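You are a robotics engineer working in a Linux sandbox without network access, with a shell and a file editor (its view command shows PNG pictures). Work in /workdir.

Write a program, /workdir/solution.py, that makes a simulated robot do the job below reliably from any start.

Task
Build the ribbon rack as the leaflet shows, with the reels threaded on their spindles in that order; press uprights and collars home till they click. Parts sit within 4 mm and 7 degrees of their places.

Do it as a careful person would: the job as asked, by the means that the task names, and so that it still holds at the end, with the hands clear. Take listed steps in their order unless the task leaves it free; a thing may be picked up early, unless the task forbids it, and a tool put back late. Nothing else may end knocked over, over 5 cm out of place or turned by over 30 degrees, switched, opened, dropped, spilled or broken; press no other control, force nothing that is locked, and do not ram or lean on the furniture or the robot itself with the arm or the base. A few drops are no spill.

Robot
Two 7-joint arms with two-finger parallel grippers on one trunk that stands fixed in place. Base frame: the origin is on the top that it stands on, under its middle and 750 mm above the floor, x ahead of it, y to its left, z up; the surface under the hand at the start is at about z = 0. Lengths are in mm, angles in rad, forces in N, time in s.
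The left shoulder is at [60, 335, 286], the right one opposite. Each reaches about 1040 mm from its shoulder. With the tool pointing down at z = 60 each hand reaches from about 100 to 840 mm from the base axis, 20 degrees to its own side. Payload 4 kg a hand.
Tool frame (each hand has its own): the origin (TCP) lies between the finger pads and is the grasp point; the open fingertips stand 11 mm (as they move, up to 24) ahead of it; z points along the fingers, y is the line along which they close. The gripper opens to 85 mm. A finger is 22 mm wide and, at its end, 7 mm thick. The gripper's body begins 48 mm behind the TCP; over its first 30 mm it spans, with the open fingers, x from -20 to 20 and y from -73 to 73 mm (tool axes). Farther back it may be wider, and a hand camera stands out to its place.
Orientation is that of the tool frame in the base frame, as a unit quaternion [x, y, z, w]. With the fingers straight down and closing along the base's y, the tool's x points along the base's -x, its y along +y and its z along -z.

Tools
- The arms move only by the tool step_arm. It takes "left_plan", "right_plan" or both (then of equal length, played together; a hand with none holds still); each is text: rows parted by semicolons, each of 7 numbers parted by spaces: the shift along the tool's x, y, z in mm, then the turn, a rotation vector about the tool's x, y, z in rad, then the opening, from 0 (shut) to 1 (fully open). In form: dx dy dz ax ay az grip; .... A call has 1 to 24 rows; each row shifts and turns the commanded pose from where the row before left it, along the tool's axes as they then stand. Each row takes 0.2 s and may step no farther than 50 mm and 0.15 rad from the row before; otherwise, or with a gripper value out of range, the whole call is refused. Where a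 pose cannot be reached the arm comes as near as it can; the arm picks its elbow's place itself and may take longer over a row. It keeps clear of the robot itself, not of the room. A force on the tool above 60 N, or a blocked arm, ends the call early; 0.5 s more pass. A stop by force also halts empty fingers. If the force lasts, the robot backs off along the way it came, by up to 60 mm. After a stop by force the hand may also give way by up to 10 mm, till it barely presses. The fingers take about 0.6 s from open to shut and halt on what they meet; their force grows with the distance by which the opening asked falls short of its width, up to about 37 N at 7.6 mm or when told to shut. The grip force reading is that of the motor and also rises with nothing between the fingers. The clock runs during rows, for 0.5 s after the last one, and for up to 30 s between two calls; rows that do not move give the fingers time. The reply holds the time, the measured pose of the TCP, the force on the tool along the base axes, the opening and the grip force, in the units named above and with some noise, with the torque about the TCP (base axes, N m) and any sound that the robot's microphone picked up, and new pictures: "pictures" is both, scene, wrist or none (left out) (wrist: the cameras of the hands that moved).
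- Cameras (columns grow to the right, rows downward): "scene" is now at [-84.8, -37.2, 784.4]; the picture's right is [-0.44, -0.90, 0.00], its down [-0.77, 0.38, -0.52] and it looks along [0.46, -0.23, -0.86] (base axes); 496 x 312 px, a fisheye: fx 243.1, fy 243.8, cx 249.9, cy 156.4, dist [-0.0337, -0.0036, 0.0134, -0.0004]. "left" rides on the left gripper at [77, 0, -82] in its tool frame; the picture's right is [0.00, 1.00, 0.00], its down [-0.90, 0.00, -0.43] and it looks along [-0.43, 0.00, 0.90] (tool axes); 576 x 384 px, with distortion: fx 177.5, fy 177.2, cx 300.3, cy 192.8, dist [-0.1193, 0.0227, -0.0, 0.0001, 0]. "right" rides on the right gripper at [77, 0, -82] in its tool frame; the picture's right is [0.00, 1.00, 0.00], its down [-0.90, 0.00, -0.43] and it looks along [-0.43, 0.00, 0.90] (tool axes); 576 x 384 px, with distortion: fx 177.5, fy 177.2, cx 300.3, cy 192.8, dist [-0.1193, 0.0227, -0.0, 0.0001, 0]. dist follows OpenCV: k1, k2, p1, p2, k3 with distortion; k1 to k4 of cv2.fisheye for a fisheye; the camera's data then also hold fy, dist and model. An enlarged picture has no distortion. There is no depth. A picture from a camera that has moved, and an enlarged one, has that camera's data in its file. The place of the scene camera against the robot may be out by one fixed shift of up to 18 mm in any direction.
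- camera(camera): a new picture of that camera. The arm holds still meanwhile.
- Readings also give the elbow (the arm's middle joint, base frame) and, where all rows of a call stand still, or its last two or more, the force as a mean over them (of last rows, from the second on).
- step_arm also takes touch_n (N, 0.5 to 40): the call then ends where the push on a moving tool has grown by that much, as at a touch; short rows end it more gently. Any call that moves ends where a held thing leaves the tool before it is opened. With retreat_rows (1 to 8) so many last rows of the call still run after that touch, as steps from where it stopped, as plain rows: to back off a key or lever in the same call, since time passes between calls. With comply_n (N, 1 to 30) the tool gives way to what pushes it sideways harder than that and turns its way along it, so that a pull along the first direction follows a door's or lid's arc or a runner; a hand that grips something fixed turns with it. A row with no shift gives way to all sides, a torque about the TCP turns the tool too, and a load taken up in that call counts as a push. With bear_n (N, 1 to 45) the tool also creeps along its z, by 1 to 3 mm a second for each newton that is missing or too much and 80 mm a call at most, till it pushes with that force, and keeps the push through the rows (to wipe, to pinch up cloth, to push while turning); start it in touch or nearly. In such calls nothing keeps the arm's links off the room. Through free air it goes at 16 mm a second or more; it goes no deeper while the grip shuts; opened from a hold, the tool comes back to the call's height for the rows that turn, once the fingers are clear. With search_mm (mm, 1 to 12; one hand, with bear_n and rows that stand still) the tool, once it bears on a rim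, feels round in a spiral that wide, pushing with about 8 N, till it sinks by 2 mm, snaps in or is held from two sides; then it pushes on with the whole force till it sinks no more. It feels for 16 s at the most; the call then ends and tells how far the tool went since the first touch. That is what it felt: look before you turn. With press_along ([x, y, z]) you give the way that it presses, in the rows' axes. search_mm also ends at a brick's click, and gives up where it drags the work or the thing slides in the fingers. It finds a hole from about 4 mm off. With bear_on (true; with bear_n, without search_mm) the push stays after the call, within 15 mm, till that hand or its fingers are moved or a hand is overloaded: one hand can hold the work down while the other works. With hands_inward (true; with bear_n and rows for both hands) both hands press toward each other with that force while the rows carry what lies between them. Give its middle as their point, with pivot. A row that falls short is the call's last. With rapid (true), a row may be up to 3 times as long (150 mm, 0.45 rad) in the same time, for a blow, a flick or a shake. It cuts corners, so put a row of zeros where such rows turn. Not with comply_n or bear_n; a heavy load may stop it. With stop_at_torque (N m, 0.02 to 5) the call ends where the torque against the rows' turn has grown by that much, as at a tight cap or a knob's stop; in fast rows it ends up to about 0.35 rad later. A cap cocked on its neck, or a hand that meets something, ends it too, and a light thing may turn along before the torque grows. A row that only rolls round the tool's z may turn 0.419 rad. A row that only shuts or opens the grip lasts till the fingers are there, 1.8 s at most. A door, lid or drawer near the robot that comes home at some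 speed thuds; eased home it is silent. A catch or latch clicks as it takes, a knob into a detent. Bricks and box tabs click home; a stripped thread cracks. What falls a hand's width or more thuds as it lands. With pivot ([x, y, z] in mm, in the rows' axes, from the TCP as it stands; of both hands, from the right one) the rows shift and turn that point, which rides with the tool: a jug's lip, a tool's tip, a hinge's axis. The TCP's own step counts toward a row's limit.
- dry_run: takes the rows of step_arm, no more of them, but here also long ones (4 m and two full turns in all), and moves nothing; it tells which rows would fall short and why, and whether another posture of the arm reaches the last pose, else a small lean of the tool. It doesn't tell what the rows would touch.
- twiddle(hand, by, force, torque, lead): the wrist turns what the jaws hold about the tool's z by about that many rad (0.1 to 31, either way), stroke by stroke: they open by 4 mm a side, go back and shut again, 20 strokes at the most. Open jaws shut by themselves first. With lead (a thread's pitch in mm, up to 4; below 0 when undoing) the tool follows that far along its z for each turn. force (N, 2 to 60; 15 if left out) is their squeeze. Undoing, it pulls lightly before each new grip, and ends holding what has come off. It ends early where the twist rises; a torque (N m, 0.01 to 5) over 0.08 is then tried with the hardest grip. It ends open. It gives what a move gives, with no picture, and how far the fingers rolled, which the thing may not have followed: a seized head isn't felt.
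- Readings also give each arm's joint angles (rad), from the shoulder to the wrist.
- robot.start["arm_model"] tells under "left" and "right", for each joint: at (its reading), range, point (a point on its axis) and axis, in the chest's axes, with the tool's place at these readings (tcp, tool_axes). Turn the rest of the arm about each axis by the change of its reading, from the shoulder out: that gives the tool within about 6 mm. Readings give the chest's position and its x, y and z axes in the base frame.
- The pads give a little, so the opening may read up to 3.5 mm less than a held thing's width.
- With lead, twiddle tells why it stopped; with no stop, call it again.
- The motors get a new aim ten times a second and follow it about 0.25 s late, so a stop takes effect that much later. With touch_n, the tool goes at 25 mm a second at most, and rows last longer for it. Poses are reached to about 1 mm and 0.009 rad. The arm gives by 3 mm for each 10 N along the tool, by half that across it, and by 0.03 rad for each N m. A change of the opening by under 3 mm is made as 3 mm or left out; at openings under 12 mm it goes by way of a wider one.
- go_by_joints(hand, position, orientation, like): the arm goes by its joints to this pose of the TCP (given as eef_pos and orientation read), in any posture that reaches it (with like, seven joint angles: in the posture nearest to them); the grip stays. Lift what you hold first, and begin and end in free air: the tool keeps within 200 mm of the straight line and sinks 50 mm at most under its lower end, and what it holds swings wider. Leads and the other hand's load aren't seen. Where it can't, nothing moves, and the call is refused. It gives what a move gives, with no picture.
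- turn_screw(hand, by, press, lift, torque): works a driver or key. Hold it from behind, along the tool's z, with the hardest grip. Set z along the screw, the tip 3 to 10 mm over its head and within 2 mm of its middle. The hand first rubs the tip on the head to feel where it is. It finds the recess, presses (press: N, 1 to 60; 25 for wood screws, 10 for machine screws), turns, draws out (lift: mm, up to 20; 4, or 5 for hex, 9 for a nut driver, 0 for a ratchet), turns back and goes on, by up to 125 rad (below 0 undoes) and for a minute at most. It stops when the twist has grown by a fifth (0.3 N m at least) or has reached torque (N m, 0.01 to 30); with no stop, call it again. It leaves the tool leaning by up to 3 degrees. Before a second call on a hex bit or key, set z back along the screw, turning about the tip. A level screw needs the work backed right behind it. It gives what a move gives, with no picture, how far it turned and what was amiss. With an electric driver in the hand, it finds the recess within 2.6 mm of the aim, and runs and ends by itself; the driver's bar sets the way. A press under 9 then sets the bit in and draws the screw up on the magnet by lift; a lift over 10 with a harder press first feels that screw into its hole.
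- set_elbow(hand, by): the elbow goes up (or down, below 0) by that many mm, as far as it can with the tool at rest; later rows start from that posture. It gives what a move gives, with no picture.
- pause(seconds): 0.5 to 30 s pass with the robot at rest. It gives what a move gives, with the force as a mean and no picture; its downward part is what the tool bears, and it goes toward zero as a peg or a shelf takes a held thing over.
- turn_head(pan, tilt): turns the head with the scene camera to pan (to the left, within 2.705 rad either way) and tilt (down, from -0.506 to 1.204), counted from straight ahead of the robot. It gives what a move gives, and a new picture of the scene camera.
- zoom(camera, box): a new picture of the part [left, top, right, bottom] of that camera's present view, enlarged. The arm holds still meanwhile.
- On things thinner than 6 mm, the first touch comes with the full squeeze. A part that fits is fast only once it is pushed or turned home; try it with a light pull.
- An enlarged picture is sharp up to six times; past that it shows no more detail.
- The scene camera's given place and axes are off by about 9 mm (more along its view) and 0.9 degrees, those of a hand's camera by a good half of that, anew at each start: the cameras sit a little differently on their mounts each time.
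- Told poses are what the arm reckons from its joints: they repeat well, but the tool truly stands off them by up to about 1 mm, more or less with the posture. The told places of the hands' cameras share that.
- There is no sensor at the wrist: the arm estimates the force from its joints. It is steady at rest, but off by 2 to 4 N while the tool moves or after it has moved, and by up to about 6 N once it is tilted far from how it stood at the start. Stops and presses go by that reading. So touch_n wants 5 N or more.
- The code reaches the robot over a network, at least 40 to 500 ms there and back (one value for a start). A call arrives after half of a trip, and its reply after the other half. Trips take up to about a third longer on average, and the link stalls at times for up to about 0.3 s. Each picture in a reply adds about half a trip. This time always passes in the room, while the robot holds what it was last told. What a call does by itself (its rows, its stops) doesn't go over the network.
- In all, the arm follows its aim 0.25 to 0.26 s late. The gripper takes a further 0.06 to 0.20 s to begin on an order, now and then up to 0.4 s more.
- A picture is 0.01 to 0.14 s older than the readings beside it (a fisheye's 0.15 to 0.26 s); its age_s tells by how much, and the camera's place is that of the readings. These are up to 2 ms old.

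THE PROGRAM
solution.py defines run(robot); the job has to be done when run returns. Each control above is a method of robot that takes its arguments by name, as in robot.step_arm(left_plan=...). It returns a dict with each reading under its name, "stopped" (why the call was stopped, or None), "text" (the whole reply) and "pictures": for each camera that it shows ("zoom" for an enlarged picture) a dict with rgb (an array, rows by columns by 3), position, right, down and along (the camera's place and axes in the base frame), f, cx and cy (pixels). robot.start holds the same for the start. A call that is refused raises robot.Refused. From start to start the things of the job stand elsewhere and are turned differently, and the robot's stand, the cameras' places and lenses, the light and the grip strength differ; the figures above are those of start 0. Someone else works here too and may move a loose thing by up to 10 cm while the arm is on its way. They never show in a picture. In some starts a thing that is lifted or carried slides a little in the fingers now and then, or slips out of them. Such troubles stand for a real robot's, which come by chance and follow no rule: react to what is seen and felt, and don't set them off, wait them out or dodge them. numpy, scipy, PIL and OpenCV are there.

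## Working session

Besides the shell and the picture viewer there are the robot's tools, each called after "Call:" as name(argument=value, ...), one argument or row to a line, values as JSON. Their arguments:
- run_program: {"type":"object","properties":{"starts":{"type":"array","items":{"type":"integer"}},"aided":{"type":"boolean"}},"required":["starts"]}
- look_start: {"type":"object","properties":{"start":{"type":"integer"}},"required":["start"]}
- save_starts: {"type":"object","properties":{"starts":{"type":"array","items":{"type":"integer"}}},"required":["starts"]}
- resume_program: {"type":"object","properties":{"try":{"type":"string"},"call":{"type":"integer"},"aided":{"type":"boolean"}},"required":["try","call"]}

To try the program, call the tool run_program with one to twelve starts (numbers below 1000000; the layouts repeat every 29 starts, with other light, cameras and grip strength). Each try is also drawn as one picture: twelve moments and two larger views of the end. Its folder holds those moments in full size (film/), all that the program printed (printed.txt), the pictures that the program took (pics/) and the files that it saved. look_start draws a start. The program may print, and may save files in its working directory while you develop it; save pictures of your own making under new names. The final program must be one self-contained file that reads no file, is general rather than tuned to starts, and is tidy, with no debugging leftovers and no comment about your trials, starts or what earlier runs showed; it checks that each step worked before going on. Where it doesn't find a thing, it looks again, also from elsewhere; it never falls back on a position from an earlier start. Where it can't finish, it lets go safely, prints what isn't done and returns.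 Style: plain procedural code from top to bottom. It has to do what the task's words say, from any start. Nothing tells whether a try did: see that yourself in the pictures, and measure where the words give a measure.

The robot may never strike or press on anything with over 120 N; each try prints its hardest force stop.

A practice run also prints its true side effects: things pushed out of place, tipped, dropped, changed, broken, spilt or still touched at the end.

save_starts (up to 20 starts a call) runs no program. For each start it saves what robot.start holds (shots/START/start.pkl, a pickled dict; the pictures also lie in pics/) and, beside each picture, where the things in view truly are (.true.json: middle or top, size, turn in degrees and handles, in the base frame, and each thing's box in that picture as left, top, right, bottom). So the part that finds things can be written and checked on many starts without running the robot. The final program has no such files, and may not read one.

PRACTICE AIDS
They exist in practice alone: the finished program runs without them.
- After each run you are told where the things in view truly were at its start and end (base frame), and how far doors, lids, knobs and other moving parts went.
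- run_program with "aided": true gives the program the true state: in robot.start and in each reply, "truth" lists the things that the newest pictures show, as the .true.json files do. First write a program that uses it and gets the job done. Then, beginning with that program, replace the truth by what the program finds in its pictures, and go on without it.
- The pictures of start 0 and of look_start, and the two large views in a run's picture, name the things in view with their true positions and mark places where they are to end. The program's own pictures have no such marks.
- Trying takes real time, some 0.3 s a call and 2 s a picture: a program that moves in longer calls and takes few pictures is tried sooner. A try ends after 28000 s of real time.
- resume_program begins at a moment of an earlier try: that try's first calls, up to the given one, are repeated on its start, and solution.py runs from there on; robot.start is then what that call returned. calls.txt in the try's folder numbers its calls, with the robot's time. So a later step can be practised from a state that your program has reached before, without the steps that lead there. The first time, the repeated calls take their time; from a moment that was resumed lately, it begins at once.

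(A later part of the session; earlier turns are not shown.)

```bash
cd /workdir && cat src/a_shapes.py src/b_motion.py
```

```text
"""Builds the ribbon rack of the leaflet.

Every part has a model (convex pieces and edges). The hand cameras find the parts, the models are fitted
to the pictures, and grips and paths are chosen so that hand and arm keep clear of all that is known.
Lengths are in mm. Poses are 4 x 4 matrices in the base frame. Round parts have their axis along z.
"""
from contextlib import contextmanager, suppress
from functools import lru_cache
from itertools import product

import cv2
import numpy as np
from scipy.ndimage import maximum_filter
from scipy.optimize import least_squares, linprog
from scipy.spatial import ConvexHull
from scipy.spatial.transform import Rotation

# The leaflet. Rack axes: x to the right as seen from the brass rule, y to the back, z up.
UPPER_REELS = ('red', 'orange', 'yellow', 'green', 'blue')      # from the flange on, which lies to the left
LOWER_REELS = ('purple', 'pink', 'white', 'teal')
ROLLS = {'upper roll': UPPER_REELS, 'lower roll': LOWER_REELS}  # spindles with their reels and collars
OPEN_ROLLS = {f'spindle with reels up to {reels[i]}': reels[:i + 1] for reels in ROLLS.values() for i in range(len(reels))}
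THREADED = {**ROLLS, **OPEN_ROLLS}
COLOURS = {'red': (358, 0.63, 0.7), 'orange': (26, 0.72, 0.8), 'yellow': (48, 0.63, 0.88), 'green': (106, 0.39, 0.55),
           'blue': (220, 0.5, 0.62), 'purple': (283, 0.4, 0.6), 'pink': (350, 0.31, 0.88), 'white': (40, 0.06, 0.9),
           'teal': (173, 0.48, 0.56), 'collar': (35, 0.1, 0.3), 'spindle': (35, 0.42, 0.78), 'bar': (40, 0.68, 0.56)}
BASE_TOP, SLOT_X, SLOT_Y = 24.0, 65.8, 3.15
UPPER_NOTCH, LOWER_NOTCH, BAR_NOTCH = (51.0, 94.8), (-11.7, 44.8), (-58.5, 25.8)    # (y, z) of the axes
FLANGE_LOW, FLANGE_HIGH, SHOULDER, SPINDLE_TIP = 16.0, 21.0, 123.3, 149.0           # along the spindle

# The parts tray: two slots with the uprights, a stand with a hole for each spindle, and a cradle for the bar.
MAT_TOP, HOLDER_TOP, STAND_TOP = 8.0, 21.0, 25.0
HOLDER_SLOTS = ((-35.0, 57.0), (-95.0, 57.0))
STAND_HOLES = ((35.0, 60.0), (95.0, 60.0))
CRADLE = (0.0, -110.0, 24.0)

UPRIGHT_OUTLINE = (
    (-75, 0), (-75, 34.3), (-71.8, 39.2), (-66.3, 39.2), (-63.2, 34.3), (-63.2, 21.8), (-53.8, 21.8),
    (-53.8, 34.3), (-50.3, 39.2), (-45.3, 39.2), (-24.6, 58), (-19.4, 58), (-16.3, 53), (-16.3, 40.8),
    (-7.1, 40.8), (-7.1, 53), (-3.7, 58), (1.3, 58), (38.2, 108), (43.1, 108), (46.3, 103), (46.3, 90.8),
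    (55.6, 90.8), (55.6, 103), (58.9, 108), (63.9, 108), (75, 93.4), (75, 0), (53.1, 0), (53.1, -12),
    (-46.9, -12), (-46.9, 0))

WORK_AREA = np.array(((20.0, -680.0), (820.0, 680.0)))
SPARE_OPENING, TIGHT_OPENING, LIFT, HIGH = 12.0, 5.0, 30.0, 345.0
GOOD_FIT = 0.65     # the share of a part's edges that a picture has to bear out

X, Y, Z = np.eye(3)
STATE = {}      # the robot, its last reply and its arm model
HANDS = {}      # for each hand: commanded pose, opening, held part, camera correction
PARTS = {}      # for each part found: name, shape, pose, and the part that it sits in
LOST = {}       # the parts that have to be looked for


class Trouble(Exception):
    """A step did not work out."""


class NoWay(Trouble):
    """No grip gets a part to its place from where it lies."""


# ---------------------------------------------------------------- poses

def turn(vector):
    return cv2.Rodrigues(np.array(vector, float))[0]


def turn_of(matrix):
    return Rotation.from_matrix(matrix).as_rotvec()


def pose(place=(0, 0, 0), axes=None):
    result = np.eye(4)
    result[:3, 3] = place
    if axes is not None:
        result[:3, :3] = axes
    return result


def spun(axis, degrees):
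    return pose(axes=turn(np.radians(degrees) * np.asarray(axis)))


def inverse(frame):
    return pose(-frame[:3, 3] @ frame[:3, :3], frame[:3, :3].T)


def placed(frame, points):
    return np.asarray(points, float) @ frame[:3, :3].T + frame[:3, 3]


def shifted(frame, by):
    return pose(by) @ frame


def unit(vector):
    return vector / (np.linalg.norm(vector, axis=-1, keepdims=True) + 1e-12)


def angle_between(a, b):
    return np.degrees(np.arccos(np.clip(unit(a) @ unit(b), -1, 1)))


def pointed(frame, axis):
    """The frame, turned the shortest way till its z lies along axis."""
    about = np.cross(frame[:3, 2], unit(axis))
    angle = np.arctan2(np.linalg.norm(about), frame[:3, 2] @ unit(axis))
    return pose(frame[:3, 3], turn(angle * unit(about + 1e-9 * frame[:3, 0])) @ frame[:3, :3])


def gap(a, b):
    """Distance and angle (degrees) between two poses."""
    return np.linalg.norm(a[:3, 3] - b[:3, 3]), np.degrees(np.linalg.norm(turn_of(a[:3, :3].T @ b[:3, :3])))


def yaw_of(frame):
    return np.degrees(np.arctan2(frame[1, 0], frame[0, 0]))


def downward(yaw, pitch=0, roll=0):
    """Fingers down; at yaw 0 the camera is on the robot's side, and pitch swings the fingers towards it."""
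    return spun(Z, yaw) @ spun(Y, 180 + pitch) @ spun(X, roll)


# ---------------------------------------------------------------- shapes

def block(x0, x1, y0, y1, z0, z1):
    return np.array([(x, y, z) for x in (x0, x1) for y in (y0, y1) for z in (z0, z1)], float)


def slab(outline, half):
    return np.array([(x, y, z) for x in (-half, half) for y, z in outline], float)


def ring(radius, z, count, middle=(0, 0)):
    """Edge samples of a circle: rows of place and direction."""
    t = np.arange(count) * 2 * np.pi / count
    return np.c_[middle[0] + radius * np.cos(t), middle[1] + radius * np.sin(t), z + 0 * t, -np.sin(t), np.cos(t), 0 * t]


def drum(radius, z0, z1):
    return np.vstack([ring(radius, z, 16)[:, :3] for z in (z0, z1)])


def line(a, b, spacing=5.0, margin=1.5):
    """Edge samples of a straight edge."""
    a, b = np.array(a, float), np.array(b, float)
    length = np.linalg.norm(b - a)
    count = max(1, round((length - 2 * margin) / spacing))
    along = margin + (np.arange(count) + 0.5) * (length - 2 * margin) / count
    return np.c_[a + along[:, None] * unit(b - a), np.tile(unit(b - a), (count, 1))]


def rectangle(x0, x1, y0, y1, z, spacing=5.0, margin=1.5):
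    corners = ((x0, y0, z), (x1, y0, z), (x1, y1, z), (x0, y1, z))
    return np.vstack([line(corners[i - 1], corners[i], spacing, margin) for i in range(4)])


def skin_of(corners, spacing):
    """Points spread over the surface of a convex piece."""
    points = []
    for a, b, c in corners[ConvexHull(corners).simplices]:
        n = int(max(np.linalg.norm(b - a), np.linalg.norm(c - a), np.linalg.norm(c - b)) / spacing * 1.5) + 1
        points += [a + (b - a) * i / n + (c - a) * j / n for i in range(n + 1) for j in range(n + 1 - i)]
    points = np.vstack([corners, points])
    return points[np.unique(np.round(points / spacing), axis=0, return_index=True)[1]]


def make_shape(pieces, edges=(), rods=(), spacing=5.0):
    """A shape: convex pieces as planes, points on its skin, sharp edges, and rods (radius, z0, z1) with outlines."""
    faces = [np.unique(np.round(ConvexHull(piece).equations, 5), axis=0) for piece in pieces]
    most = max(len(f) for f in faces)
    corners = np.vstack(pieces)
    return {'planes': np.array([np.vstack([f, np.repeat(f[:1], most - len(f), 0)]) for f in faces]),
            'skin': np.vstack([skin_of(piece, spacing) for piece in pieces]) if spacing else corners,
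            'edges': np.vstack([np.zeros((0, 6)), *edges]), 'rods': rods, 'pieces': pieces,
            'low': corners.min(0), 'high': corners.max(0)}


def turned_shape(rods, rings):
    return make_shape([drum(*rod) for rod in rods], [ring(*r) for r in rings], [rod for rod in rods if rod[0] < 20])


def reel_width(colour):
    return 20.0 if colour in UPPER_REELS else 25.0


def reel_seat(colour):
    """Where a reel belongs along its spindle."""
    reels = UPPER_REELS if colour in UPPER_REELS else LOWER_REELS
    return pose((0, 0, FLANGE_HIGH + (reels.index(colour) + 0.5) * reel_width(colour)))


def upright_seats():
    return [pose((x, 0, BASE_TOP)) for x in (-SLOT_X, SLOT_X)]


def stand_seats():
    return [pose((*hole, STAND_TOP - FLANGE_LOW)) for hole in STAND_HOLES]


def notch_seat(notch, middle):
    """Where a rod belongs in the rack: its axis points to the right, and this far along it is the rack's middle."""
    return pose((-middle, notch[0], BASE_TOP + notch[1])) @ spun(Y, 90)


@lru_cache(maxsize=None)
def shape_of(kind):
    if kind == 'base':
        slots = [rectangle(x - 6.6, x + 6.6, SLOT_Y - 50.5, SLOT_Y + 50.5, BASE_TOP, 4) for x in (-SLOT_X, SLOT_X)]
        rule = line((-80, -76.8, BASE_TOP + 0.3), (80, -76.8, BASE_TOP + 0.3), 6)
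        return make_shape([block(-92, 92, -88.2, 88.2, 0, BASE_TOP)],
                          [rectangle(-91.9, 91.9, -88.2, 88.2, BASE_TOP, 6, 8), *slots, rule], spacing=0)
    if kind == 'upright':
        o = UPRIGHT_OUTLINE
        pieces = [o[0:5] + ((-63.2, 0),), ((-63.2, 0), o[5], o[6], (-53.8, 0)),
                  ((-53.8, 0), *o[7:10], (-45.3, 0)), ((-45.3, 0), *o[9:13], (-16.3, 0)),
                  ((-16.3, 0), o[13], o[14], (-7.1, 0)), ((-7.1, 0), *o[15:18], (1.3, 0)),
                  ((1.3, 0), *o[17:21], (46.3, 0)), ((46.3, 0), o[21], o[22], (55.6, 0)),
                  ((55.6, 0), *o[23:28]), o[28:]]
        edges = [line((x, *o[i - 1]), (x, *o[i]), 5, 1) for x in (-6, 6) for i in range(len(o))]
        edges += [line((-6, *corner), (6, *corner), 2.5, 1) for corner in o[:28]]
        return make_shape([slab(piece, 6) for piece in pieces], edges, spacing=6)
    if kind == 'tray':
        cradles = [piece for x in (-50, 50) for piece in (block(x - 5, x + 5, -125, -95, 0, 20),
                                                          block(x - 5, x + 5, -120, -114.5, 0, 29),
                                                          block(x - 5, x + 5, -105.5, -100, 0, 29))]
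        return make_shape([block(-125, 125, -140, 140, 0, MAT_TOP), block(15, 115, 40, 80, 0, STAND_TOP),
                           block(-117, -13, -5, 125, 0, HOLDER_TOP), *cradles],
                          [rectangle(-125, 125, -140, 140, MAT_TOP, 10), rectangle(15, 115, 40, 80, STAND_TOP, 4),
                           *[ring(4.3, STAND_TOP, 14, hole) for hole in STAND_HOLES]], spacing=0)
    if kind == 'mat':
        return make_shape([block(-125, 125, -125, 125, 0, MAT_TOP)], [rectangle(-125, 125, -125, 125, MAT_TOP, 8)], spacing=0)
    if kind == 'leaflet':
        sides = [line((x, 0, 2), (x, 148, 262), 10) for x in (-211, 211)]
        return make_shape([slab(((-1, 0), (148, 262), (156, 262), (186, 0)), 211)],
                          [line((-211, 0, 2), (211, 0, 2), 10), *sides], spacing=0)
    if kind == 'spindle':
        return turned_shape(((4, 0, FLANGE_LOW), (16, FLANGE_LOW, FLANGE_HIGH), (5, FLANGE_HIGH, SHOULDER),
                             (4, SHOULDER, SPINDLE_TIP)),
                            ((3.5, 0, 14), (15.4, FLANGE_LOW, 32), (15.4, FLANGE_HIGH, 32),
                             (4, SPINDLE_TIP - 0.7, 18), (3.3, SPINDLE_TIP, 14)))
    if kind == 'bar':
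        return turned_shape(((7.6, -84, -75), (4, -75, 75), (7.6, 75, 84)),
                            [(7.3, z, 20) for z in (-84, -75, 75, 84)])
    if kind == 'collar':
        return turned_shape(((15.85, -5, 5),), [(r, z, n) for z in (-5, 5) for r, n in ((15.8, 36), (4.9, 16))])
    if kind == 'rack':
        members = [(shape_of('base'), np.zeros(3))] + [(shape_of('upright'), seat[:3, 3]) for seat in upright_seats()]
        return make_shape([piece + shift for shape, shift in members for piece in shape['pieces']],
                          [shape['edges'] + np.r_[shift, 0, 0, 0] for shape, shift in members], spacing=6)
    if kind in ROLLS:
        joints = np.linspace(FLANGE_HIGH + 2, SHOULDER - 0.3, len(ROLLS[kind]) + 1)
        return turned_shape(((4, 0, FLANGE_LOW), (16, FLANGE_LOW, FLANGE_HIGH), (27.2, joints[0], joints[-1]),
                             (15.85, SHOULDER, SHOULDER + 10), (4, SHOULDER + 10, SPINDLE_TIP)),
                            ((3.5, 0, 14), (15.4, FLANGE_LOW, 32), (15.4, FLANGE_HIGH, 32), *[(27, z, 40) for z in joints],
                             (15.8, SHOULDER, 36), (15.8, SHOULDER + 10, 36), (4, SPINDLE_TIP - 0.7, 18)))
    if kind in OPEN_ROLLS:
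        bare, reels = shape_of('spindle'), OPEN_ROLLS[kind]
        joints = FLANGE_HIGH + 1 + np.arange(len(reels) + 1) * reel_width(reels[0])
        return make_shape([*bare['pieces'], drum(27.2, joints[0], joints[-1])],
                          [bare['edges'], *[ring(27, z, 40) for z in joints]], bare['rods'])
    half = reel_width(kind) / 2
    return turned_shape(((27.2, -half, half),), [(r, z, n) for z in (-half, half) for r, n in ((27, 48), (11, 24), (5.9, 16))])


def fingertip(opening):
    """How far the fingertips stand ahead of the TCP."""
    return np.sqrt(57.5 ** 2 - (opening / 2 - 5.7) ** 2) - 33.5


@lru_cache(maxsize=None)
def hand_shape(opening):
    tip, half = fingertip(opening), opening / 2
    swing = np.arcsin(37 / 57.5) - np.arcsin((half - 5.7) / 57.5) - 0.12
    crank_y, crank_z = 30.6 + 31.7 * np.cos(swing), 31.7 * np.sin(swing) - 89
    pieces = []
    for side in ((1, 1, 1), (1, -1, 1)):
        pieces += [block(-11, 11, half, half + 7.5, tip - 38, tip) * side,
                   slab(((half + 7, tip - 6), (half + 12, tip - 6), (half + 14.5, tip - 13), (half + 14.5, tip - 40),
                         (half + 7, tip - 40)), 10) * side,
                   slab(((half + 1, tip - 38), (half + 14.5, tip - 38), (half + 29, tip - 45), (half + 33, tip - 51),
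                         (crank_y + 7, crank_z), (crank_y + 2, crank_z - 7), (30, -98), (7, -86)), 19.5) * side]
    camera = np.array([(x, y, z) for y in (-14, 14) for x, z in ((64, -91), (85, -81), (99, -110), (76, -121))], float)
    pieces += [block(-20, 20, -24, 24, -98, -48), drum(38, -200, -96), camera, block(30, 72, -8, 8, -130, -105),
               block(30, 79, -47, 47, -182, -129), block(-55, -30, -14, 14, -127, -81)]
    return make_shape(pieces, spacing=6)


def new_part(name, kind, frame, on=None):
    return {'name': name, 'kind': kind, 'shape': shape_of(kind), 'pose': frame, 'on': on, 'doubts': 0}


def add_part(name, kind, frame, on=None):
    PARTS[name] = new_part(name, kind, frame, on)
    return PARTS[name]


def release(part, on):
    part.pop('hand', None)
    part.pop('in_hand', None)
    part['on'] = on


def lose(part):
    LOST[part['name']] = PARTS.pop(part['name'], part)
    part['last_seen'] = centre_of(part)
    release(part, None)


def find(part, frame, on):
    PARTS[part['name']] = LOST.pop(part['name'])
    part.update(pose=frame, on=on, doubts=0)


def move_part(part, frame):
    """Gives the part a new pose, and takes along what sits in it."""
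    for other in PARTS.values():
        if other['on'] is part:
            move_part(other, frame @ inverse(part['pose']) @ other['pose'])
    part['pose'] = frame


def middle_of(shape):
    return (shape['low'] + shape['high']) / 2


def is_small(part):
    return part['kind'] not in ('base', 'rack', 'tray', 'mat', 'leaflet')


def is_disc(part):
    return part['kind'] in ('collar', *UPPER_REELS, *LOWER_REELS)


def centre_of(part):
    return placed(part['pose'], middle_of(part['shape']))


def is_flat(part):
    """Whether this is an upright that lies on its face or has been taken up so, by its edges."""
    if part['kind'] != 'upright':
        return False
    return abs(part['in_hand'][1, 0]) < 0.7 if 'in_hand' in part else abs(part['pose'][2, 0]) > 0.7


def grip_width(part):
    return {'upright': 70.0 if is_flat(part) else 12.0, 'spindle': 10.0, 'bar': 8.0, 'collar': 31.5}.get(part['kind'], 54.0)


def distances_to(part, points, reach=5.0):
    """The distance from each point to the part, as far as reach; below zero inside it."""
    shape, planes = part['shape'], part['shape']['planes']
    local = placed(inverse(part['pose']), points)
    close = ((local > shape['low'] - reach) & (local < shape['high'] + reach)).all(1)
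    distances = np.full(len(local), float(reach))
    distances[close] = (planes[..., :3] @ local[close].T + planes[..., 3:]).max(1).min(0)
    return distances


def distance_to(part, points, reach=25.0):
    return distances_to(part, points, reach).min(initial=reach)


def ground_under(points):
    """The height of the top that lies under each point: table, mat, tray or base."""
    heights = np.zeros(len(points))
    for part in PARTS.values():
        if not is_small(part) and part['kind'] != 'leaflet':
            local = placed(inverse(part['pose']), points)[:, :2]
            for piece in part['shape']['pieces']:
                over = ((local > piece.min(0)[:2]) & (local < piece.max(0)[:2])).all(1)
                heights[over] = np.maximum(heights[over], piece[:, 2].max())
    return heights


def hidden_by(shape, frame, points, eye, grow):
    """Which of the points the shape, grown by so much, hides from the eye."""
    planes, local = shape['planes'], inverse(frame)
    near = planes[..., :3] @ placed(local, points).T + planes[..., 3:] - grow
    far = planes[..., :3] @ placed(local, eye)[:, None] + planes[..., 3:] - grow
    cross = near / np.where(np.abs(near - far) < 1e-9, 1e-9, near - far)
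    enter = np.where(near > 0, np.where(far > 0, 2, cross), 0).max(1)
    leave = np.where((far > 0) & (near <= 0), cross, 1).min(1)
    return (enter < leave).any(0)


# ---------------------------------------------------------------- the arms

def reading(hand, what):
    return np.array(STATE['reply'][f'{hand}_{what}'], float)


def tool_pose(hand):
    return pose(reading(hand, 'eef_pos'), Rotation.from_quat(reading(hand, 'orientation')).as_matrix())


def other_hand(hand):
    return 'left' if hand == 'right' else 'right'


def arm_at(hand, joints):
    """Tool pose, Jacobian and the joints' places for these joint angles."""
    model = STATE['arms'][hand]
    axes, shift, points, lines = np.eye(3), STATE['chest'], np.empty((7, 3)), np.empty((7, 3))
    for i, angle in enumerate(joints - model['at']):
        points[i], lines[i] = axes @ model['point'][i] + shift, axes @ model['axis'][i]
        axes = axes @ turn(model['axis'][i] * angle)
        shift = points[i] - axes @ model['point'][i]
    tool = pose(axes @ model['tcp'] + shift, axes @ model['tool_axes'].T)
    return tool, np.vstack([np.cross(lines, tool[:3, 3] - points).T, 300 * lines.T]), points


def follow(hand, joints, path):
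    """The joint angles at the end of the path, taking least steps as the arm does; None where it would fall short."""
    low, high = STATE['arms'][hand]['range'].T
    spare = np.array([0.1, 0.1, 0.1, 0.2, 0.1, 0.05, 0.08])
    low, high = np.minimum(low + spare, joints - 0.01), np.maximum(high - spare, joints + 0.01)
    for goal in path:
        for _ in range(8):
            tool, jacobian, points = arm_at(hand, joints)
            error = np.r_[goal[:3, 3] - tool[:3, 3], 300 * cv2.Rodrigues(goal[:3, :3] @ tool[:3, :3].T)[0].ravel()]
            if np.linalg.norm(error) < 3:
                break
            step = jacobian.T @ np.linalg.solve(jacobian @ jacobian.T + 4 * np.eye(6), error)
            joints = joints + step * min(1, 0.2 / np.abs(step).max())
        else:
            return None
        if (joints < low).any() or (joints > high).any() or not links_clear(hand, points):
            return None
    return joints


def links_clear(hand, points):
    """Whether upper arm, forearm and wrist keep off the table, the tall things and the trunk."""
    t = np.linspace(0, 1, 8)[:, None]
    links = np.vstack([points[a] + t * (points[b] - points[a]) for a, b in ((2, 3), (3, 5), (5, 6))])
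    if links[:, 2].min() < 110 or np.hypot(links[:, 0] + 40, links[:, 1]).min() < 170:
        return False
    low = links[links[:, 2] < 340]
    return not len(low) or all(distance_to(part, low, 70) > 58 for part in PARTS.values()
                               if part['shape']['high'][2] > 100 and 'hand' not in part)


def between(start, goal, step=20.0, degrees=6.0, round_turns=0):
    """Poses from start (left out) to goal on a straight line; round_turns adds whole turns about the tool's z."""
    swung = pointed(start, goal[:3, 2])
    swing = turn_of(swung[:3, :3] @ start[:3, :3].T)
    roll = np.radians(yaw_of(inverse(swung) @ goal)) + 2 * np.pi * round_turns
    way = goal[:3, 3] - start[:3, 3]
    count = int(max(np.linalg.norm(way) / step, np.degrees(np.hypot(roll, np.linalg.norm(swing))) / degrees)) + 1
    return [pose(start[:3, 3] + way * t, turn(swing * t) @ start[:3, :3] @ turn(roll * t * Z))
            for t in np.arange(1, count + 1) / count]


def clearance(path, opening, load=None, ignore=(), enough=25.0):
    """Least distance of the hand, and of a load (shape, pose in the tool), to the table and the parts on a path.

    Fingertips have to come close to what they pick from, so room above table, mats and base counts fourfold.
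    """
    skin = hand_shape(round(opening))['skin']
    if load is not None:
        skin = np.vstack([skin, placed(load[1], load[0]['skin'])])
    path = np.array(path)
    points = (skin @ path[:, :3, :3].transpose(0, 2, 1) + path[:, None, :3, 3]).reshape(-1, 3)
    least = min(enough, 4 * points[:, 2].min())
    for part in PARTS.values():
        if least > 0 and part['name'] not in ignore and 'hand' not in part:
            corners = outline_of(part)
            close = points[points[:, 2] < corners[:, 2].max() + least]
            close = close[((close[:, :2] > corners[:, :2].min(0) - least) & (close[:, :2] < corners[:, :2].max(0) + least)).all(1)]
            least = min(least, distance_to(part, close, least) * (4 if part['kind'] in ('mat', 'tray', 'base') else 1))
    return least


def load_of(hand):
    part = HANDS[hand]['held']
    return None if part is None else (part['shape'], part['in_hand'])


def grips(hand, part):
    return abs(reading(hand, 'gripper_width') + 1.5 - grip_width(part)) < 4.5


def take_reply(reply):
    STATE['reply'] = reply
    for hand, state in HANDS.items():
        if state['held'] is not None:
            state['held']['pose'] = tool_pose(hand) @ state['held']['in_hand']
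    if any(line.startswith('heard') and ('snap' in line or 'click' in line) for line in reply['text'].splitlines()):
        STATE['clicks'] += 1
    return reply['stopped']


def play(hand, path, **options):
    """Runs the poses as rows. Returns why it was stopped, or None."""
    state = HANDS[hand]
    size = -(-len(path) // -(-len(path) // 24))
    for first in range(0, len(path), size):
        start, rows = state['aim'], []
        for frame in path[first:first + size]:
            step = move_between(state['aim'], frame).reshape(2, 3) @ state['axes']
            rows.append(' '.join(f'{v:.5f}' for v in (*step.ravel(), state['grip'])))
            state['aim'], state['axes'] = frame, state['axes'] @ turn(step[1])
        stopped = take_reply(STATE['robot'].step_arm(**{f'{hand}_plan': ';'.join(rows)}, **options))
        if stopped and 'touch_n' in options:
            way = unit(state['aim'][:3, 3] - start[:3, 3])
            state['aim'] = shifted(state['aim'], way * (way @ (reading(hand, 'eef_pos') - state['aim'][:3, 3])))
        elif stopped or 'out of reach' in STATE['reply']['text']:
            state['aim'], state['axes'], stopped = tool_pose(hand), tool_pose(hand)[:3, :3], stopped or 'out of reach'
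        part = state['held']
        if part is not None and state['grip'] == 0 and not grips(hand, part):
            state['held'] = None
            lose(part)
            raise Trouble(f"the {part['name']} slipped out")
        if stopped and 'held thing left' in stopped:
            reached = np.argmin([sum(gap(state['aim'], frame)) for frame in path])
            return play(hand, between(state['aim'], path[reached]) + path[reached + 1:], **options)
        if stopped:
            return stopped
    return None


def wait(hand, rows=1):
    play(hand, [HANDS[hand]['aim']] * rows)


def set_opening(hand, opening):
    HANDS[hand]['grip'] = min(1.0, opening / 85)
    wait(hand, 3)
    return float(reading(hand, 'gripper_width'))


def go_straight(hand, goal, step=20.0):
    stopped = play(hand, between(HANDS[hand]['aim'], goal, step))
    if stopped:
        raise Trouble(f'the {hand} hand was stopped: {stopped}')


def rise(hand, by):
    """Goes straight up, as far as it can."""
    if by > 1:
        play(hand, between(HANDS[hand]['aim'], shifted(HANDS[hand]['aim'], by * Z)))


def go_exactly(hand, goal):
    """Goes straight to the goal, and makes up for what the arm falls short by."""
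    go_straight(hand, goal)
    if gap(tool_pose(hand), goal)[0] > 0.7:
        HANDS[hand]['aim'] = tool_pose(hand)
        go_straight(hand, goal)


def feel_to(hand, goal, force=6.0, step=3.0):
    """Goes straight to the goal, or till the tool touches. Returns how much of the way is left."""
    way = unit(goal[:3, 3] - HANDS[hand]['aim'][:3, 3])
    step = max(step, min(10.0, gap(HANDS[hand]['aim'], goal)[0] / 23))
    play(hand, between(HANDS[hand]['aim'], goal, step), touch_n=force)
    return way @ (goal[:3, 3] - reading(hand, 'eef_pos'))


def route(hand, joints, start, goal, opening, load):
    """A low free path up, across and down from start to goal, and the joint angles there; or None."""
    at_ends = clearance([start, goal], opening, load)
    lowest = max(start[2, 3], goal[2, 3])
    for round_turns in (0, 1, -1):
        if len(between(start, goal, 1e3, 10, round_turns)) > 38:
            continue
        for height in [None, *np.arange(lowest, max(lowest, 380) + 1, 25)]:
            first, second = (frame if height is None else shifted(frame, (height - frame[2, 3]) * Z) for frame in (start, goal))
            across = between(first, second, 28, 7.5, round_turns)
            needed = min(16, at_ends - 0.5) if len(across) < 4 else 16
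            if all(clearance(across[i::4], opening, load) > needed for i in range(min(4, len(across)))):
                path = [*between(start, first), *across, *between(second, goal)]
                path = [frame for before, frame in zip([start] + path, path) if max(gap(before, frame)) > 1e-3] or [goal]
                arrival = follow(hand, joints, path)
                if arrival is not None and clearance(path, opening, load) > min(5, at_ends - 1):
                    return path, arrival
                if arrival is None and (height is not None and height > lowest + 60):
                    break
    return None


def opening_now(hand):
    state = HANDS[hand]
    return float(reading(hand, 'gripper_width')) if state['held'] is not None else 85 * state['grip']


def travel(hand, goal):
    """Goes to the goal through free air. Returns False, without moving, where there is no way."""
    state = HANDS[hand]
    found = route(hand, reading(hand, 'joint angles'), state['aim'], goal, opening_now(hand), load_of(hand))
    if found is None:
        return False
    stopped = play(hand, found[0])
    if stopped:
        raise Trouble(f'the {hand} hand was stopped: {stopped}')
    if gap(tool_pose(hand), goal)[0] > 1.2 or gap(tool_pose(hand), goal)[1] > 0.5:
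        state['aim'] = tool_pose(hand)
        go_straight(hand, goal)
    return True


def park(hand):
    """Takes the hand aside, and gives the arm its usual posture again: elbow up and a little out."""
    state, side = HANDS[hand], 1 if hand == 'left' else -1
    goal = shifted(downward(side * 90), (440, side * 560, HIGH))
    if gap(state['aim'], goal)[0] < 5 or state['held'] is not None:
        return
    if not travel(hand, goal) and not travel(hand, pointed(pose(goal[:3, 3], state['aim'][:3, :3]), -Z)):
        rise(hand, HIGH - state['aim'][2, 3])
    stopped = take_reply(STATE['robot'].go_by_joints(
        hand=hand, position=goal[:3, 3].tolist(), orientation=Rotation.from_matrix(goal[:3, :3]).as_quat().tolist(),
        like=[-1.15, 0.5, -0.85, 1.4, 0.38, 1.48, 1.75]))
    state['aim'] = tool_pose(hand) if stopped else goal
    state['axes'] = state['aim'][:3, :3]
    if stopped:
        raise Trouble(f'the {hand} arm was stopped: {stopped}')
```

```bash
cd /workdir && cat src/c_vision.py src/d_look.py
```

```text
# ---------------------------------------------------------------- pictures and model fitting

def camera_of(picture):
    axes = Rotation.from_matrix(np.array([picture['right'], picture['down'], picture['along']]).T).as_matrix()
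    return pose(picture['position'], axes)


def eye_pose(view):
    return view['told'] @ HANDS[view['hand']]['correction']


def pixels(view, points):
    local = placed(inverse(eye_pose(view)), points)
    return local[..., :2] / np.maximum(local[..., 2:], 1) * view['f'] + view['centre']


def snap(hand, points, margin=12.0):
    """An enlarged picture of these points from where the hand stands."""
    state = HANDS[hand]
    lens = state['lens']
    local = placed(inverse(tool_pose(hand) @ state['mount'] @ state['correction']), np.reshape(points, (-1, 3)))
    depth = np.maximum(local[:, 2:], 20)
    rays = np.clip(np.vstack([(local[:, :2] - margin) / depth, (local[:, :2] + margin) / depth]), (-1.7, -1.2), (1.7, 1.2))
    low, high = rays.min(0), rays.max(0)
    corners = np.array([low, high, (low[0], high[1]), (high[0], low[1])])
    r2 = (corners ** 2).sum(1, keepdims=True)
    spots = corners * (1 + lens['dist'][0] * r2 + lens['dist'][1] * r2 ** 2) * lens['f'] + (lens['cx'], lens['cy'])
    size = np.array(lens['rgb'].shape[1::-1])
    first = np.clip(spots.min(0), 0, size - 40)
    last = np.clip(spots.max(0), first + 40, size)
    picture = STATE['robot'].zoom(camera=hand, box=[int(v) for v in (*first, *np.ceil(last))])['pictures']['zoom']
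    return view_of(hand, picture, tool_pose(hand), float(reading(hand, 'gripper_width')))


def view_of(hand, picture, tool, opening):
    rgb = np.asarray(picture['rgb'], np.float32)
    return {'hand': hand, 'rgb': cv2.GaussianBlur(rgb, (0, 0), 0.8), 'told': camera_of(picture), 'f': picture['f'],
            'centre': np.array([picture['cx'], picture['cy']]), 'tool': tool, 'opening': round(float(opening))}


def suited(views, part):
    """The views as they show the part best: for the shiny bar, how brassy each pixel is, with highlights filled in."""
    if part['kind'] != 'bar':
        return views
    for view in views:
        if 'brass' not in view:
            _, green, blue = cv2.split(view['rgb'])
            size = 2 * round(2 * view['f'] / max(80, eye_pose(view)[2, 3] - part['pose'][2, 3])) + 1
            brass = cv2.morphologyEx((green - blue) / (green + blue + 40), cv2.MORPH_CLOSE,
                                     cv2.getStructuringElement(cv2.MORPH_ELLIPSE, (size, size)))
            view['brass'] = cv2.merge([100 + 80 * brass] * 3)
    return [dict(view, rgb=view['brass']) for view in views]


def outline_of(part):
    """Corners of the box round a part."""
    return placed(part['pose'], block(*np.c_[part['shape']['low'], part['shape']['high']].ravel()))


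def sample(image, spots):
    flat = spots.reshape(-1, 2).astype(np.float32)
    rows = -(-len(flat) // 1024)
    grid = np.resize(flat, (rows, 1024, 2))
    values = cv2.remap(image, grid, None, cv2.INTER_LINEAR, borderMode=cv2.BORDER_REPLICATE)
    return values.reshape(rows * 1024, -1)[:len(flat)].reshape(*spots.shape[:-1], -1)


def in_sight(view, points, but=None):
    """Which points lie in the picture and are hidden neither by the hand nor by a known part."""
    eye, spots = eye_pose(view)[:3, 3], pixels(view, points)
    seen = ((spots > 4) & (spots < np.array(view['rgb'].shape[1::-1]) - 5)).all(1)
    blockers = [(fingers_shape(view['opening']), view['tool'], 1.5)]
    blockers += [(part['shape'], part['pose'], -0.3) for part in PARTS.values() if part['name'] != but]
    for shape, frame, grow in blockers:
        if seen.any():
            seen[seen] = ~hidden_by(shape, frame, points[seen], eye, grow)
    return seen


@lru_cache(maxsize=None)
def fingers_shape(opening):
    return make_shape(hand_shape(opening)['pieces'][:8], spacing=0)


def edges_from(eye, shape, frame):
    """Edge samples of the shape, in its own axes, that face the eye."""
    local = placed(inverse(frame), eye)
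    edges = [shape['edges']]
    for radius, z0, z1 in shape['rods']:
        if np.hypot(*local[:2]) > 1.5 * radius:
            half = np.arccos(radius / np.hypot(*local[:2]))
            for bearing in np.arctan2(local[1], local[0]) + np.array([-half, half]):
                x, y = radius * np.cos(bearing), radius * np.sin(bearing)
                edges.append(line((x, y, z0), (x, y, z1), 3.0))
    edges = np.vstack(edges)
    across = np.linalg.norm(np.cross(unit(local - edges[:, :3]), edges[:, 3:]), axis=1) > 0.25
    return edges[across & ~hidden_by(shape, frame, placed(frame, edges[:, :3]), eye, -0.7)]


def edges_in(view, part, frame):
    """Edge samples of the part, in its own axes, that the view would show with the part at this pose."""
    edges = edges_from(eye_pose(view)[:3, 3], part['shape'], frame)
    return edges[in_sight(view, placed(frame, edges[:, :3]), part['name'])]


def edge_offsets(view, points, directions, reach):
    """For each edge sample: its pixel, its normal, how far along that the picture has an edge, and how clear that is."""
    spots = pixels(view, points)
    along = unit(pixels(view, points + 0.1 * directions) - spots)
    normal = along[:, ::-1] * (-1, 1)
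    steps = np.arange(-reach - 1.5, reach + 1.6, 0.5)
    probes = (spots[:, None, None] + steps[:, None, None] * normal[:, None, None]
              + np.arange(-2, 3)[:, None] * along[:, None, None])
    profile = sample(view['rgb'], probes).mean(2)
    slope = np.linalg.norm(profile[:, 2:] - profile[:, :-2], axis=2) * 11 / np.sqrt(profile.mean((1, 2))[:, None] + 8)
    before, here, after, steps = slope[:, :-2], slope[:, 1:-1], slope[:, 2:], steps[2:-2]
    merit = np.where((here >= before) & (here > after), np.sqrt(here) * np.exp(-(steps / reach) ** 2), 0)
    best = np.arange(len(points)), merit.argmax(1)
    offset = steps[best[1]] + 0.25 * (before[best] - after[best]) / (before[best] - 2 * here[best] + after[best] - 1e-9)
    clear = np.where(merit[best] > 0, np.clip((here[best] - 2) / 8, 0, 1), 0)
    return spots, normal, np.where(clear > 0, offset, 0), clear


def edge_terms(view, part, frame, edges, reach):
    """For each edge sample: its offset (px), weight, slope against a small move of the part, and clearness."""
    eye = eye_pose(view)
    points = placed(frame, edges[:, :3])
    local = placed(inverse(eye), points)
    reach = float(np.clip(reach * view['f'] / np.median(local[:, 2]), 2.0, 24.0))
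    _, normal, offset, clear = edge_offsets(view, points, edges[:, 3:] @ frame[:3, :3].T, reach)
    slope = view['f'] / local[:, 2:] * np.c_[normal, -(normal * local[:, :2]).sum(1) / local[:, 2]] @ eye[:3, :3].T
    weight = clear / (1 + (offset / (0.35 * reach)) ** 2) ** 2
    return offset, weight, np.c_[slope, np.cross(points - frame[:3, 3], slope)], clear


def chroma(hue, saturation):
    return saturation * np.exp(1j * np.radians(hue))


def colour_match(rgb, colour):
    hsv = cv2.cvtColor(rgb.reshape(-1, 1, 3) / 255, cv2.COLOR_RGB2HSV).reshape(rgb.shape)
    return np.exp(-np.abs((chroma(hsv[..., 0], hsv[..., 1]) - chroma(*COLOURS[colour][:2])) / 0.25) ** 2)


def colour_share(part, views, frames):
    """For each of these poses of threaded reels: how well the views show every reel's colour where that would be."""
    reels, shown, agreed = THREADED[part['kind']], 1.0, 0.0
    for view, colour in product(views, reels):
        heights = reel_seat(colour)[2, 3] + 1 + np.array([[-0.25], [0.25]]) * reel_width(colour)
        eyes = np.einsum('nij,ni->nj', frames[:, :3, :3], eye_pose(view)[:3, 3] - frames[:, :3, 3]) - heights.mean() * Z
        bearings = np.arctan2(eyes[:, 1], eyes[:, 0])[:, None, None] + np.array([-0.9, 0, 0.9])
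        local = np.stack(np.broadcast_arrays(26 * np.cos(bearings), 26 * np.sin(bearings), heights), -1).reshape(-1, 6, 3)
        spots = pixels(view, local @ frames[:, :3, :3].transpose(0, 2, 1) + frames[:, None, :3, 3])
        weight = ((spots > 0) & (spots < view['rgb'].shape[1::-1])).all(-1) * (1 - unit(eyes)[:, 2:] ** 2) / len(reels)
        agreed += (weight * colour_match(sample(view['rgb'], spots), colour)).sum(1)
        shown += weight.sum(1)
    return agreed / shown


def nudged(frame, move):
    return pose(frame[:3, 3] + move[:3], turn(move[3:]) @ frame[:3, :3])


def jolted(part, frames, count, shift, degrees):
    """So many poses of the part, each one of these with a random jolt about its middle."""
    random, middle = np.random.default_rng(0), pose(middle_of(part['shape']))
    frames = np.resize(frames, (count, 4, 4)) @ middle
    frames[:, :3, :3] = Rotation.from_rotvec(random.normal(0, np.radians(degrees), (count, 3))).as_matrix() @ frames[:, :3, :3]
    frames[:, :3, 3] += random.normal(0, shift, (count, 3))
    return frames @ inverse(middle)


def move_between(start, end):
    return np.r_[end[:3, 3] - start[:3, 3], turn_of(end[:3, :3] @ start[:3, :3].T)]


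def freedom(shift, degrees, axes=np.eye(3), pivot=(0, 0, 0)):
    """How firmly a fit holds to its first guess: the spread along and about these axes, at a pivot off the origin."""
    spread = np.r_[np.broadcast_to(shift, 3), np.radians(np.broadcast_to(degrees, 3))]
    lever = np.eye(6)
    lever[:3, 3:] = np.cross(np.eye(3), pivot).T
    scaled = np.kron(np.eye(2), axes.T) @ lever / spread[:, None]
    return scaled.T @ scaled


def fit(part, views, firm, reach=4.0, guess=None):
    """Fits the part's edges to the views. Returns its pose and the share of its edges that the pictures bear out."""
    guess = part['pose'] if guess is None else guess
    frame, shown, slack = guess, [], 1.1 if part['kind'] in THREADED else 0.5
    for i, now in enumerate(np.r_[np.geomspace(reach, slack + 0.1, 7), slack + 0.1]):
        if i % 3 == 0:
            shown = [(view, edges_in(view, part, frame)) for view in suited(views, part)]
            shown = [(view, edges) for view, edges in shown if len(edges) > 7]
        normal = firm.copy()
        pull = -firm @ move_between(guess, frame)
        agreed = []
        for view, edges in shown:
            offset, weight, slope, clear = edge_terms(view, part, frame, edges, now)
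            weight = weight * 0.5 * min(1.0, 0.8 / now)
            normal += slope.T @ (slope * weight[:, None])
            pull += slope.T @ (offset * weight)
            allowed = np.maximum(1.2, slack * np.linalg.norm(slope[:, :3], axis=1))
            agreed.append(np.minimum(1, 2 * clear) / (1 + np.abs(offset / allowed) ** 4))
        if not agreed:
            return guess, 0.0
        frame = nudged(frame, np.linalg.solve(normal, pull))
    return frame, float(np.concatenate(agreed).mean())


def edge_field(image, blur):
    """For each pixel the doubled direction of its colour edge, up to 1 long, smeared over blur pixels."""
    soft = np.sqrt(image + 8) * 22
    dx, dy = cv2.Sobel(soft, cv2.CV_32F, 1, 0) / 8, cv2.Sobel(soft, cv2.CV_32F, 0, 1) / 8
    xx, yy, xy = (dx * dx).sum(2), (dy * dy).sum(2), (dx * dy).sum(2)
    field = np.dstack([xx - yy, 2 * xy]) / (xx + yy + 40)[..., None]
    return cv2.GaussianBlur(field, (0, 0), blur)


def across_doubled(along):
    """What the edge field holds on edges that run along these directions."""
    return np.stack([along[..., 1] ** 2 - along[..., 0] ** 2, -2 * along[..., 0] * along[..., 1]], -1)


def distinct(part, frames, count, apart):
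    """The first so many of these poses of the part that lie this far apart."""
    marks, chosen = (part['shape']['low'], part['shape']['high']), []
    for frame in frames:
        if len(chosen) < count and all(np.abs(placed(frame, marks) - placed(other, marks)).max() > apart for other in chosen):
            chosen.append(frame)
    return chosen


def best_guesses(part, views, guesses, blur=1.5, count=3, apart=4.0):
    """Of many poses close to the part's, the few whose edges agree best with the views."""
    guesses = np.reshape(guesses, (-1, 4, 4))
    score = np.zeros(len(guesses))
    for view in suited(views, part):
        edges = edges_in(view, part, part['pose'])
        if len(edges) < 8:
            continue
        edges = edges[::-(-len(edges) // 150)]
        scale = view['f'] / np.linalg.norm(placed(part['pose'], edges[:, :3].mean(0)) - eye_pose(view)[:3, 3])
        field = edge_field(view['rgb'], max(1.0, blur * scale))
        points = edges[:, :3] @ guesses[:, :3, :3].transpose(0, 2, 1) + guesses[:, None, :3, 3]
        spots = pixels(view, points)
        along = unit(pixels(view, points + 0.1 * edges[:, 3:] @ guesses[:, :3, :3].transpose(0, 2, 1)) - spots)
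        score += (sample(field, spots) * across_doubled(along)).sum(2).mean(1)
    return distinct(part, guesses[np.argsort(-score)[:400]], count, apart)


def best_fit(part, views, firm, guesses, reach=3.0):
    return max((fit(part, views, firm, reach, guess) for guess in guesses), key=lambda found: found[1])


def near(frame, reach=8.0, step=2.0, yaws=(0,), heights=(0,)):
    """The pose, shifted and turned about the vertical in small steps."""
    steps = np.arange(-reach, reach + 0.1, step)
    turned = [nudged(frame, np.radians([0, 0, 0, 0, 0, yaw])) for yaw in yaws]
    return [shifted(each, (x, y, z)) for each in turned for x in steps for y in steps for z in heights]


def line_of_sight(view, part):
    """The step towards the camera that raises the part by 1 mm."""
    ray = eye_pose(view)[:3, 3] - placed(part['pose'], middle_of(part['shape']))
    return ray / ray[2]


def look_alikes(part, ray):
    """Poses of a loose part that differ in height, slant or end for end, and look much the same along the ray."""
    middle, leans = pose(middle_of(part['shape'])), np.linspace(-0.6, 0.6, 11)
    frame = part['pose'] @ middle
    if abs(frame[2, 2]) < 0.7:
        flips = (pose(), spun(X, 180)) if part['kind'] == 'spindle' else (pose(),)
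        turned = [pointed(each, each[:3, 2] + lean * ray) @ flip for each in near(frame, 0, 1, range(-6, 7, 3))
                  for lean in np.linspace(-0.18, 0.18, 7) for flip in flips]
        leaned = [each @ pose((0, 0, z)) for each in turned for z in range(-36, 37, 3)]
    else:
        top = pose(part['shape']['high'] * Z)
        leaned = [pointed(frame @ top, (x, y, 1)) @ inverse(pivot) for x in leans for y in leans for pivot in (top, pose())]
    slides = np.array([pose(up * ray) for up in range(-8, 25, 4)])
    return (slides[:, None] @ np.array(leaned) @ inverse(middle)).reshape(-1, 4, 4)


def above_ground(part, frames):
    """At which of these poses the part's core lies clear of the table and of the large things."""
    shape = part['shape']
    core = middle_of(shape) + np.linspace(-0.4, 0.4, 9)[:, None] * (shape['high'] - shape['low']) * Z
    points = (core @ frames[:, :3, :3].transpose(0, 2, 1) + frames[:, None, :3, 3]).reshape(-1, 3)
    clear = points[:, 2] > -1
    for other in PARTS.values():
        if other['kind'] in ('tray', 'mat', 'base', 'rack'):
            clear &= distances_to(other, points) > -1
    return clear.reshape(len(frames), -1).all(1)


def fit_loose(part, views, ray):
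    """Fits a part whose height and slant are hardly known. Returns its pose and the share borne out."""
    guesses, fits = look_alikes(part, ray), [(part['pose'], 0.0)]
    for rough in best_guesses(part, views, guesses[above_ground(part, guesses)], 1.5, 8, 4):
        for guess in best_guesses(part, views, near(rough, 3, 1.5, (-1, 0, 1), (-3, 0, 3)), 0.8, 1):
            fits.append(fit(part, views, freedom(6, 6), 3.0, guess))
    return max(fits, key=lambda found: found[1] * above_ground(part, found[0][None])[0])


def fit_camera(hand, part, views):
    """Fits the camera's true place on the hand, and the pose of a part on the table. Returns whether the views agree."""
    guess, sightings = part['pose'], []
    for view in views:
        guesses = best_guesses(part, [view], near(guess, 18, 2, (-1.5, 0, 1.5), (-12, -8, -4, 0, 4, 8, 12)), count=6, apart=3)
        frame, share = best_fit(part, [view], freedom(20, 3), guesses)
        if share > 0.8:
            sightings.append((view['told'], inverse(eye_pose(view)) @ frame))
    if len(sightings) < 4:
        return False

    def misfit(move):
        frame, correction = nudged(guess, move[:6]), nudged(np.eye(4), move[6:])
        errors = [move_between(frame, told @ correction @ seen) / np.repeat((0.4, 0.005), 3) for told, seen in sightings]
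        return np.concatenate(errors + [move / (30, 30, 0.1, 1e-4, 1e-4, 1, 4, 4, 4, 0.006, 0.006, 0.006)])

    best = least_squares(misfit, np.zeros(12), loss='soft_l1', x_scale='jac')
    part['pose'], HANDS[hand]['correction'] = nudged(guess, best.x[:6]), nudged(np.eye(4), best.x[6:])
    return np.sqrt(np.mean(best.fun ** 2)) < 2
# ---------------------------------------------------------------- looking

def lookout(point, distance, yaw, slant=0.0, pitch=0.0):
    """The tool's pose at which the camera sees the point at this distance, slant degrees towards the fingers."""
    frame, slant = downward(yaw, pitch), np.radians(slant)
    return shifted(frame, point - placed(frame, (77 - distance * np.sin(slant), 0, distance * np.cos(slant) - 82)))


def snap_part(hand, part, margin=14.0):
    """An enlarged picture of as much of the part as the hand's camera can see from where it stands."""
    state = HANDS[hand]
    wide = dict(view_of(hand, state['lens'], tool_pose(hand), reading(hand, 'gripper_width')), told=tool_pose(hand) @ state['mount'])
    edges = edges_in(wide, part, part['pose'])
    return snap(hand, placed(part['pose'], edges[:, :3]) if len(edges) > 20 else outline_of(part), margin)


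def calibrate(hand):
    """Looks at the base from all round to learn how the camera truly sits on the hand."""
    base, side = PARTS['base'], 1 if hand == 'left' else -1
    middle, views = placed(base['pose'], (0, 0, BASE_TOP)), []
    for yaw, distance, slant in ((0, 330, 8), (0, 215, 8), (90, 235, 8), (180, 215, 8), (180, 330, 8), (250, 280, 8),
                                 (135, 290, 0), (45, 290, 0), (90, 350, 0), (215, 350, 0)):
        goal = lookout(middle, distance, side * yaw, slant)
        if clearance([goal], 85) > 18 and travel(hand, goal):
            views.append(snap(hand, outline_of(base), 14))
            if len(views) >= 6 and fit_camera(hand, base, views):
                return
    if not fit_camera(hand, base, views):
        raise Trouble(f'the {hand} camera does not see the base well')


def heights_of(part, frame):
    """How high each point of the part's skin lies above the large things; a step close beside it does not count."""
    skin = placed(frame, part['shape']['skin'])
    return skin[:, 2] - np.min([ground_under(skin + (x, y, 0)) for x, y in ((2, 0), (-2, 0), (0, 2), (0, -2))], 0)


def resting(part, frame, ray):
    """The pose at which the part would rest on the large things, found by tilting it and sliding it along the ray."""
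    for _ in range(3):
        skin = placed(frame, part['shape']['skin'])
        middle = skin.mean(0)
        ways = np.array([unit(frame[:3, 2] * (1, 1, 0))] if part['kind'] != 'upright' and abs(frame[2, 2]) < 0.7 else [X, Y])
        lifts = np.c_[np.ones(len(skin)), (skin - middle) @ ways.T]
        move = linprog(np.eye(len(ways) + 1)[0], -lifts, heights_of(part, frame), bounds=[(None, None)] + [(-0.1, 0.1)] * len(ways)).x
        frame = pose(middle + move[0] * ray, turn(np.cross(move[1:] @ ways, Z))) @ pose(-middle) @ frame
    return frame


def refit(part, views, reach=8.0):
    """Fits a resting part anew, close to where it is thought to be. Returns its pose and the share borne out."""
    kind, frame = part['kind'], part['pose']
    if not is_small(part):
        firm = freedom((20, 20, 0.5), (0.15, 0.15, 10))
        guesses = near(frame, reach, 2 + reach / 60, np.arange(-reach / 4, reach / 4 + 1, 2))
    elif kind == 'upright' and part['on'] is not None:
        firm, guesses = freedom((10, 10, 1), (0.01, 0.01, 5)), near(frame, reach, yaws=(-2, 0, 2))
    elif part['on'] is PARTS['tray'] and kind != 'bar':
        firm, leans = freedom((0.2, 0.2, 0.01), 2), np.linspace(-0.05, 0.05, 11)
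        guesses = [pointed(frame, (x, y, 1)) for x in leans for y in leans]
    else:
        firm, guesses = freedom((10, 10, 3), (4, 4, 5)), near(frame, reach, yaws=(-2, 0, 2), heights=(-4, 0, 4))
    frame, share = best_fit(part, views, firm, [frame] + best_guesses(part, views, guesses))
    if part['shape']['rods'] and kind != 'collar' and abs(frame[2, 2]) < 0.7:
        frame, share = best_fit(part, views, firm, [frame @ pose((0, 0, z)) for z in (0, -9, -6, -3, 3, 6, 9)], 2.0)
    if is_disc(part) or abs(frame[2, 2]) < 0.7:
        ray = np.mean([line_of_sight(view, part) for view in views], 0)
        rest = resting(part, frame, ray) if part['on'] is None else part['pose']
        rest, rest_share = fit(part, views, freedom((10, 10, 0.2), (0.15, 0.15, 5)), 3.0, rest)
        still_seated = part['on'] is not None and rest_share > GOOD_FIT + 0.05
        if still_seated or (rest_share > share - 0.1 and rest[2, 3] > frame[2, 3] - 12):
            return rest, rest_share
        if part['on'] is None:
            frame = shifted(frame, max(0, -heights_of(part, frame).min()) * ray)
    return frame, share


def check_part(part, views):
    """Whether the views show the part about where it is thought to be; if so, its pose is put right.

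    A part that is hard to see from here, but is found in its place time and again, needs less and less proof.
    """
    frame, share = refit(part, views)
    if share < GOOD_FIT - 0.1 * part['doubts']:
        part['doubts'] = min(3, part['doubts'] + 1)
        return False
    move_part(part, frame)
    part['doubts'] = 0
    return True


def fit_held(part, view, slide):
    """Fits a held part that has slid by about so much along its axis, and may have swung or cocked in the fingers."""
    tool, guess = view['tool'], part['pose'] @ pose((0, 0, slide))
    pad = tool @ pose((0, 0, fingertip(grip_width(part)) - 10))
    across = unit(np.cross(Y, part['in_hand'][:3, 2]))
    square = {'upright': 0.01, 'spindle': 0.6, 'bar': 0.6}.get(part['kind'], 4)
    cocks = [spun(across, angle) for angle in (range(-9, 10, 3) if square > 1 else [0])]
    slips = np.array([pad @ pose((x, 0, z)) @ spun(Y, angle) for x in range(-10, 11, 2) for z in range(-6, 17, 2)
                      for angle in range(-24, 25, 3)])[:, None] @ np.array(cocks) @ inverse(pad) @ guess
    firm = freedom((4, 0.7, 4), (square, 5, square), tool[:3, :3], pad[:3, 3] - guess[:3, 3])
    return best_fit(part, [view], firm, [guess] + best_guesses(dict(part, pose=guess), [view], slips, 1.0, 5, 3), 2.0)


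def check_held(hand):
    """Measures how the part lies in the fingers. Returns whether that worked."""
    part = HANDS[hand]['held']
    frame, share = fit_held(part, snap_part(hand, part, 10), 0)
    if share < 0.8 and part['shape']['rods'] and not is_disc(part):
        view = snap_part(hand, part, 40)
        slid = max((fit_held(part, view, slide) for slide in range(-64, 65, 16)), key=lambda found: found[1])
        frame, share = slid if slid[1] > share + 0.05 else (frame, share)
    if share < (0.76 if part['kind'] in ROLLS else GOOD_FIT - 0.1):
        return False
    part['pose'], part['in_hand'] = frame, inverse(tool_pose(hand)) @ frame
    return True
```

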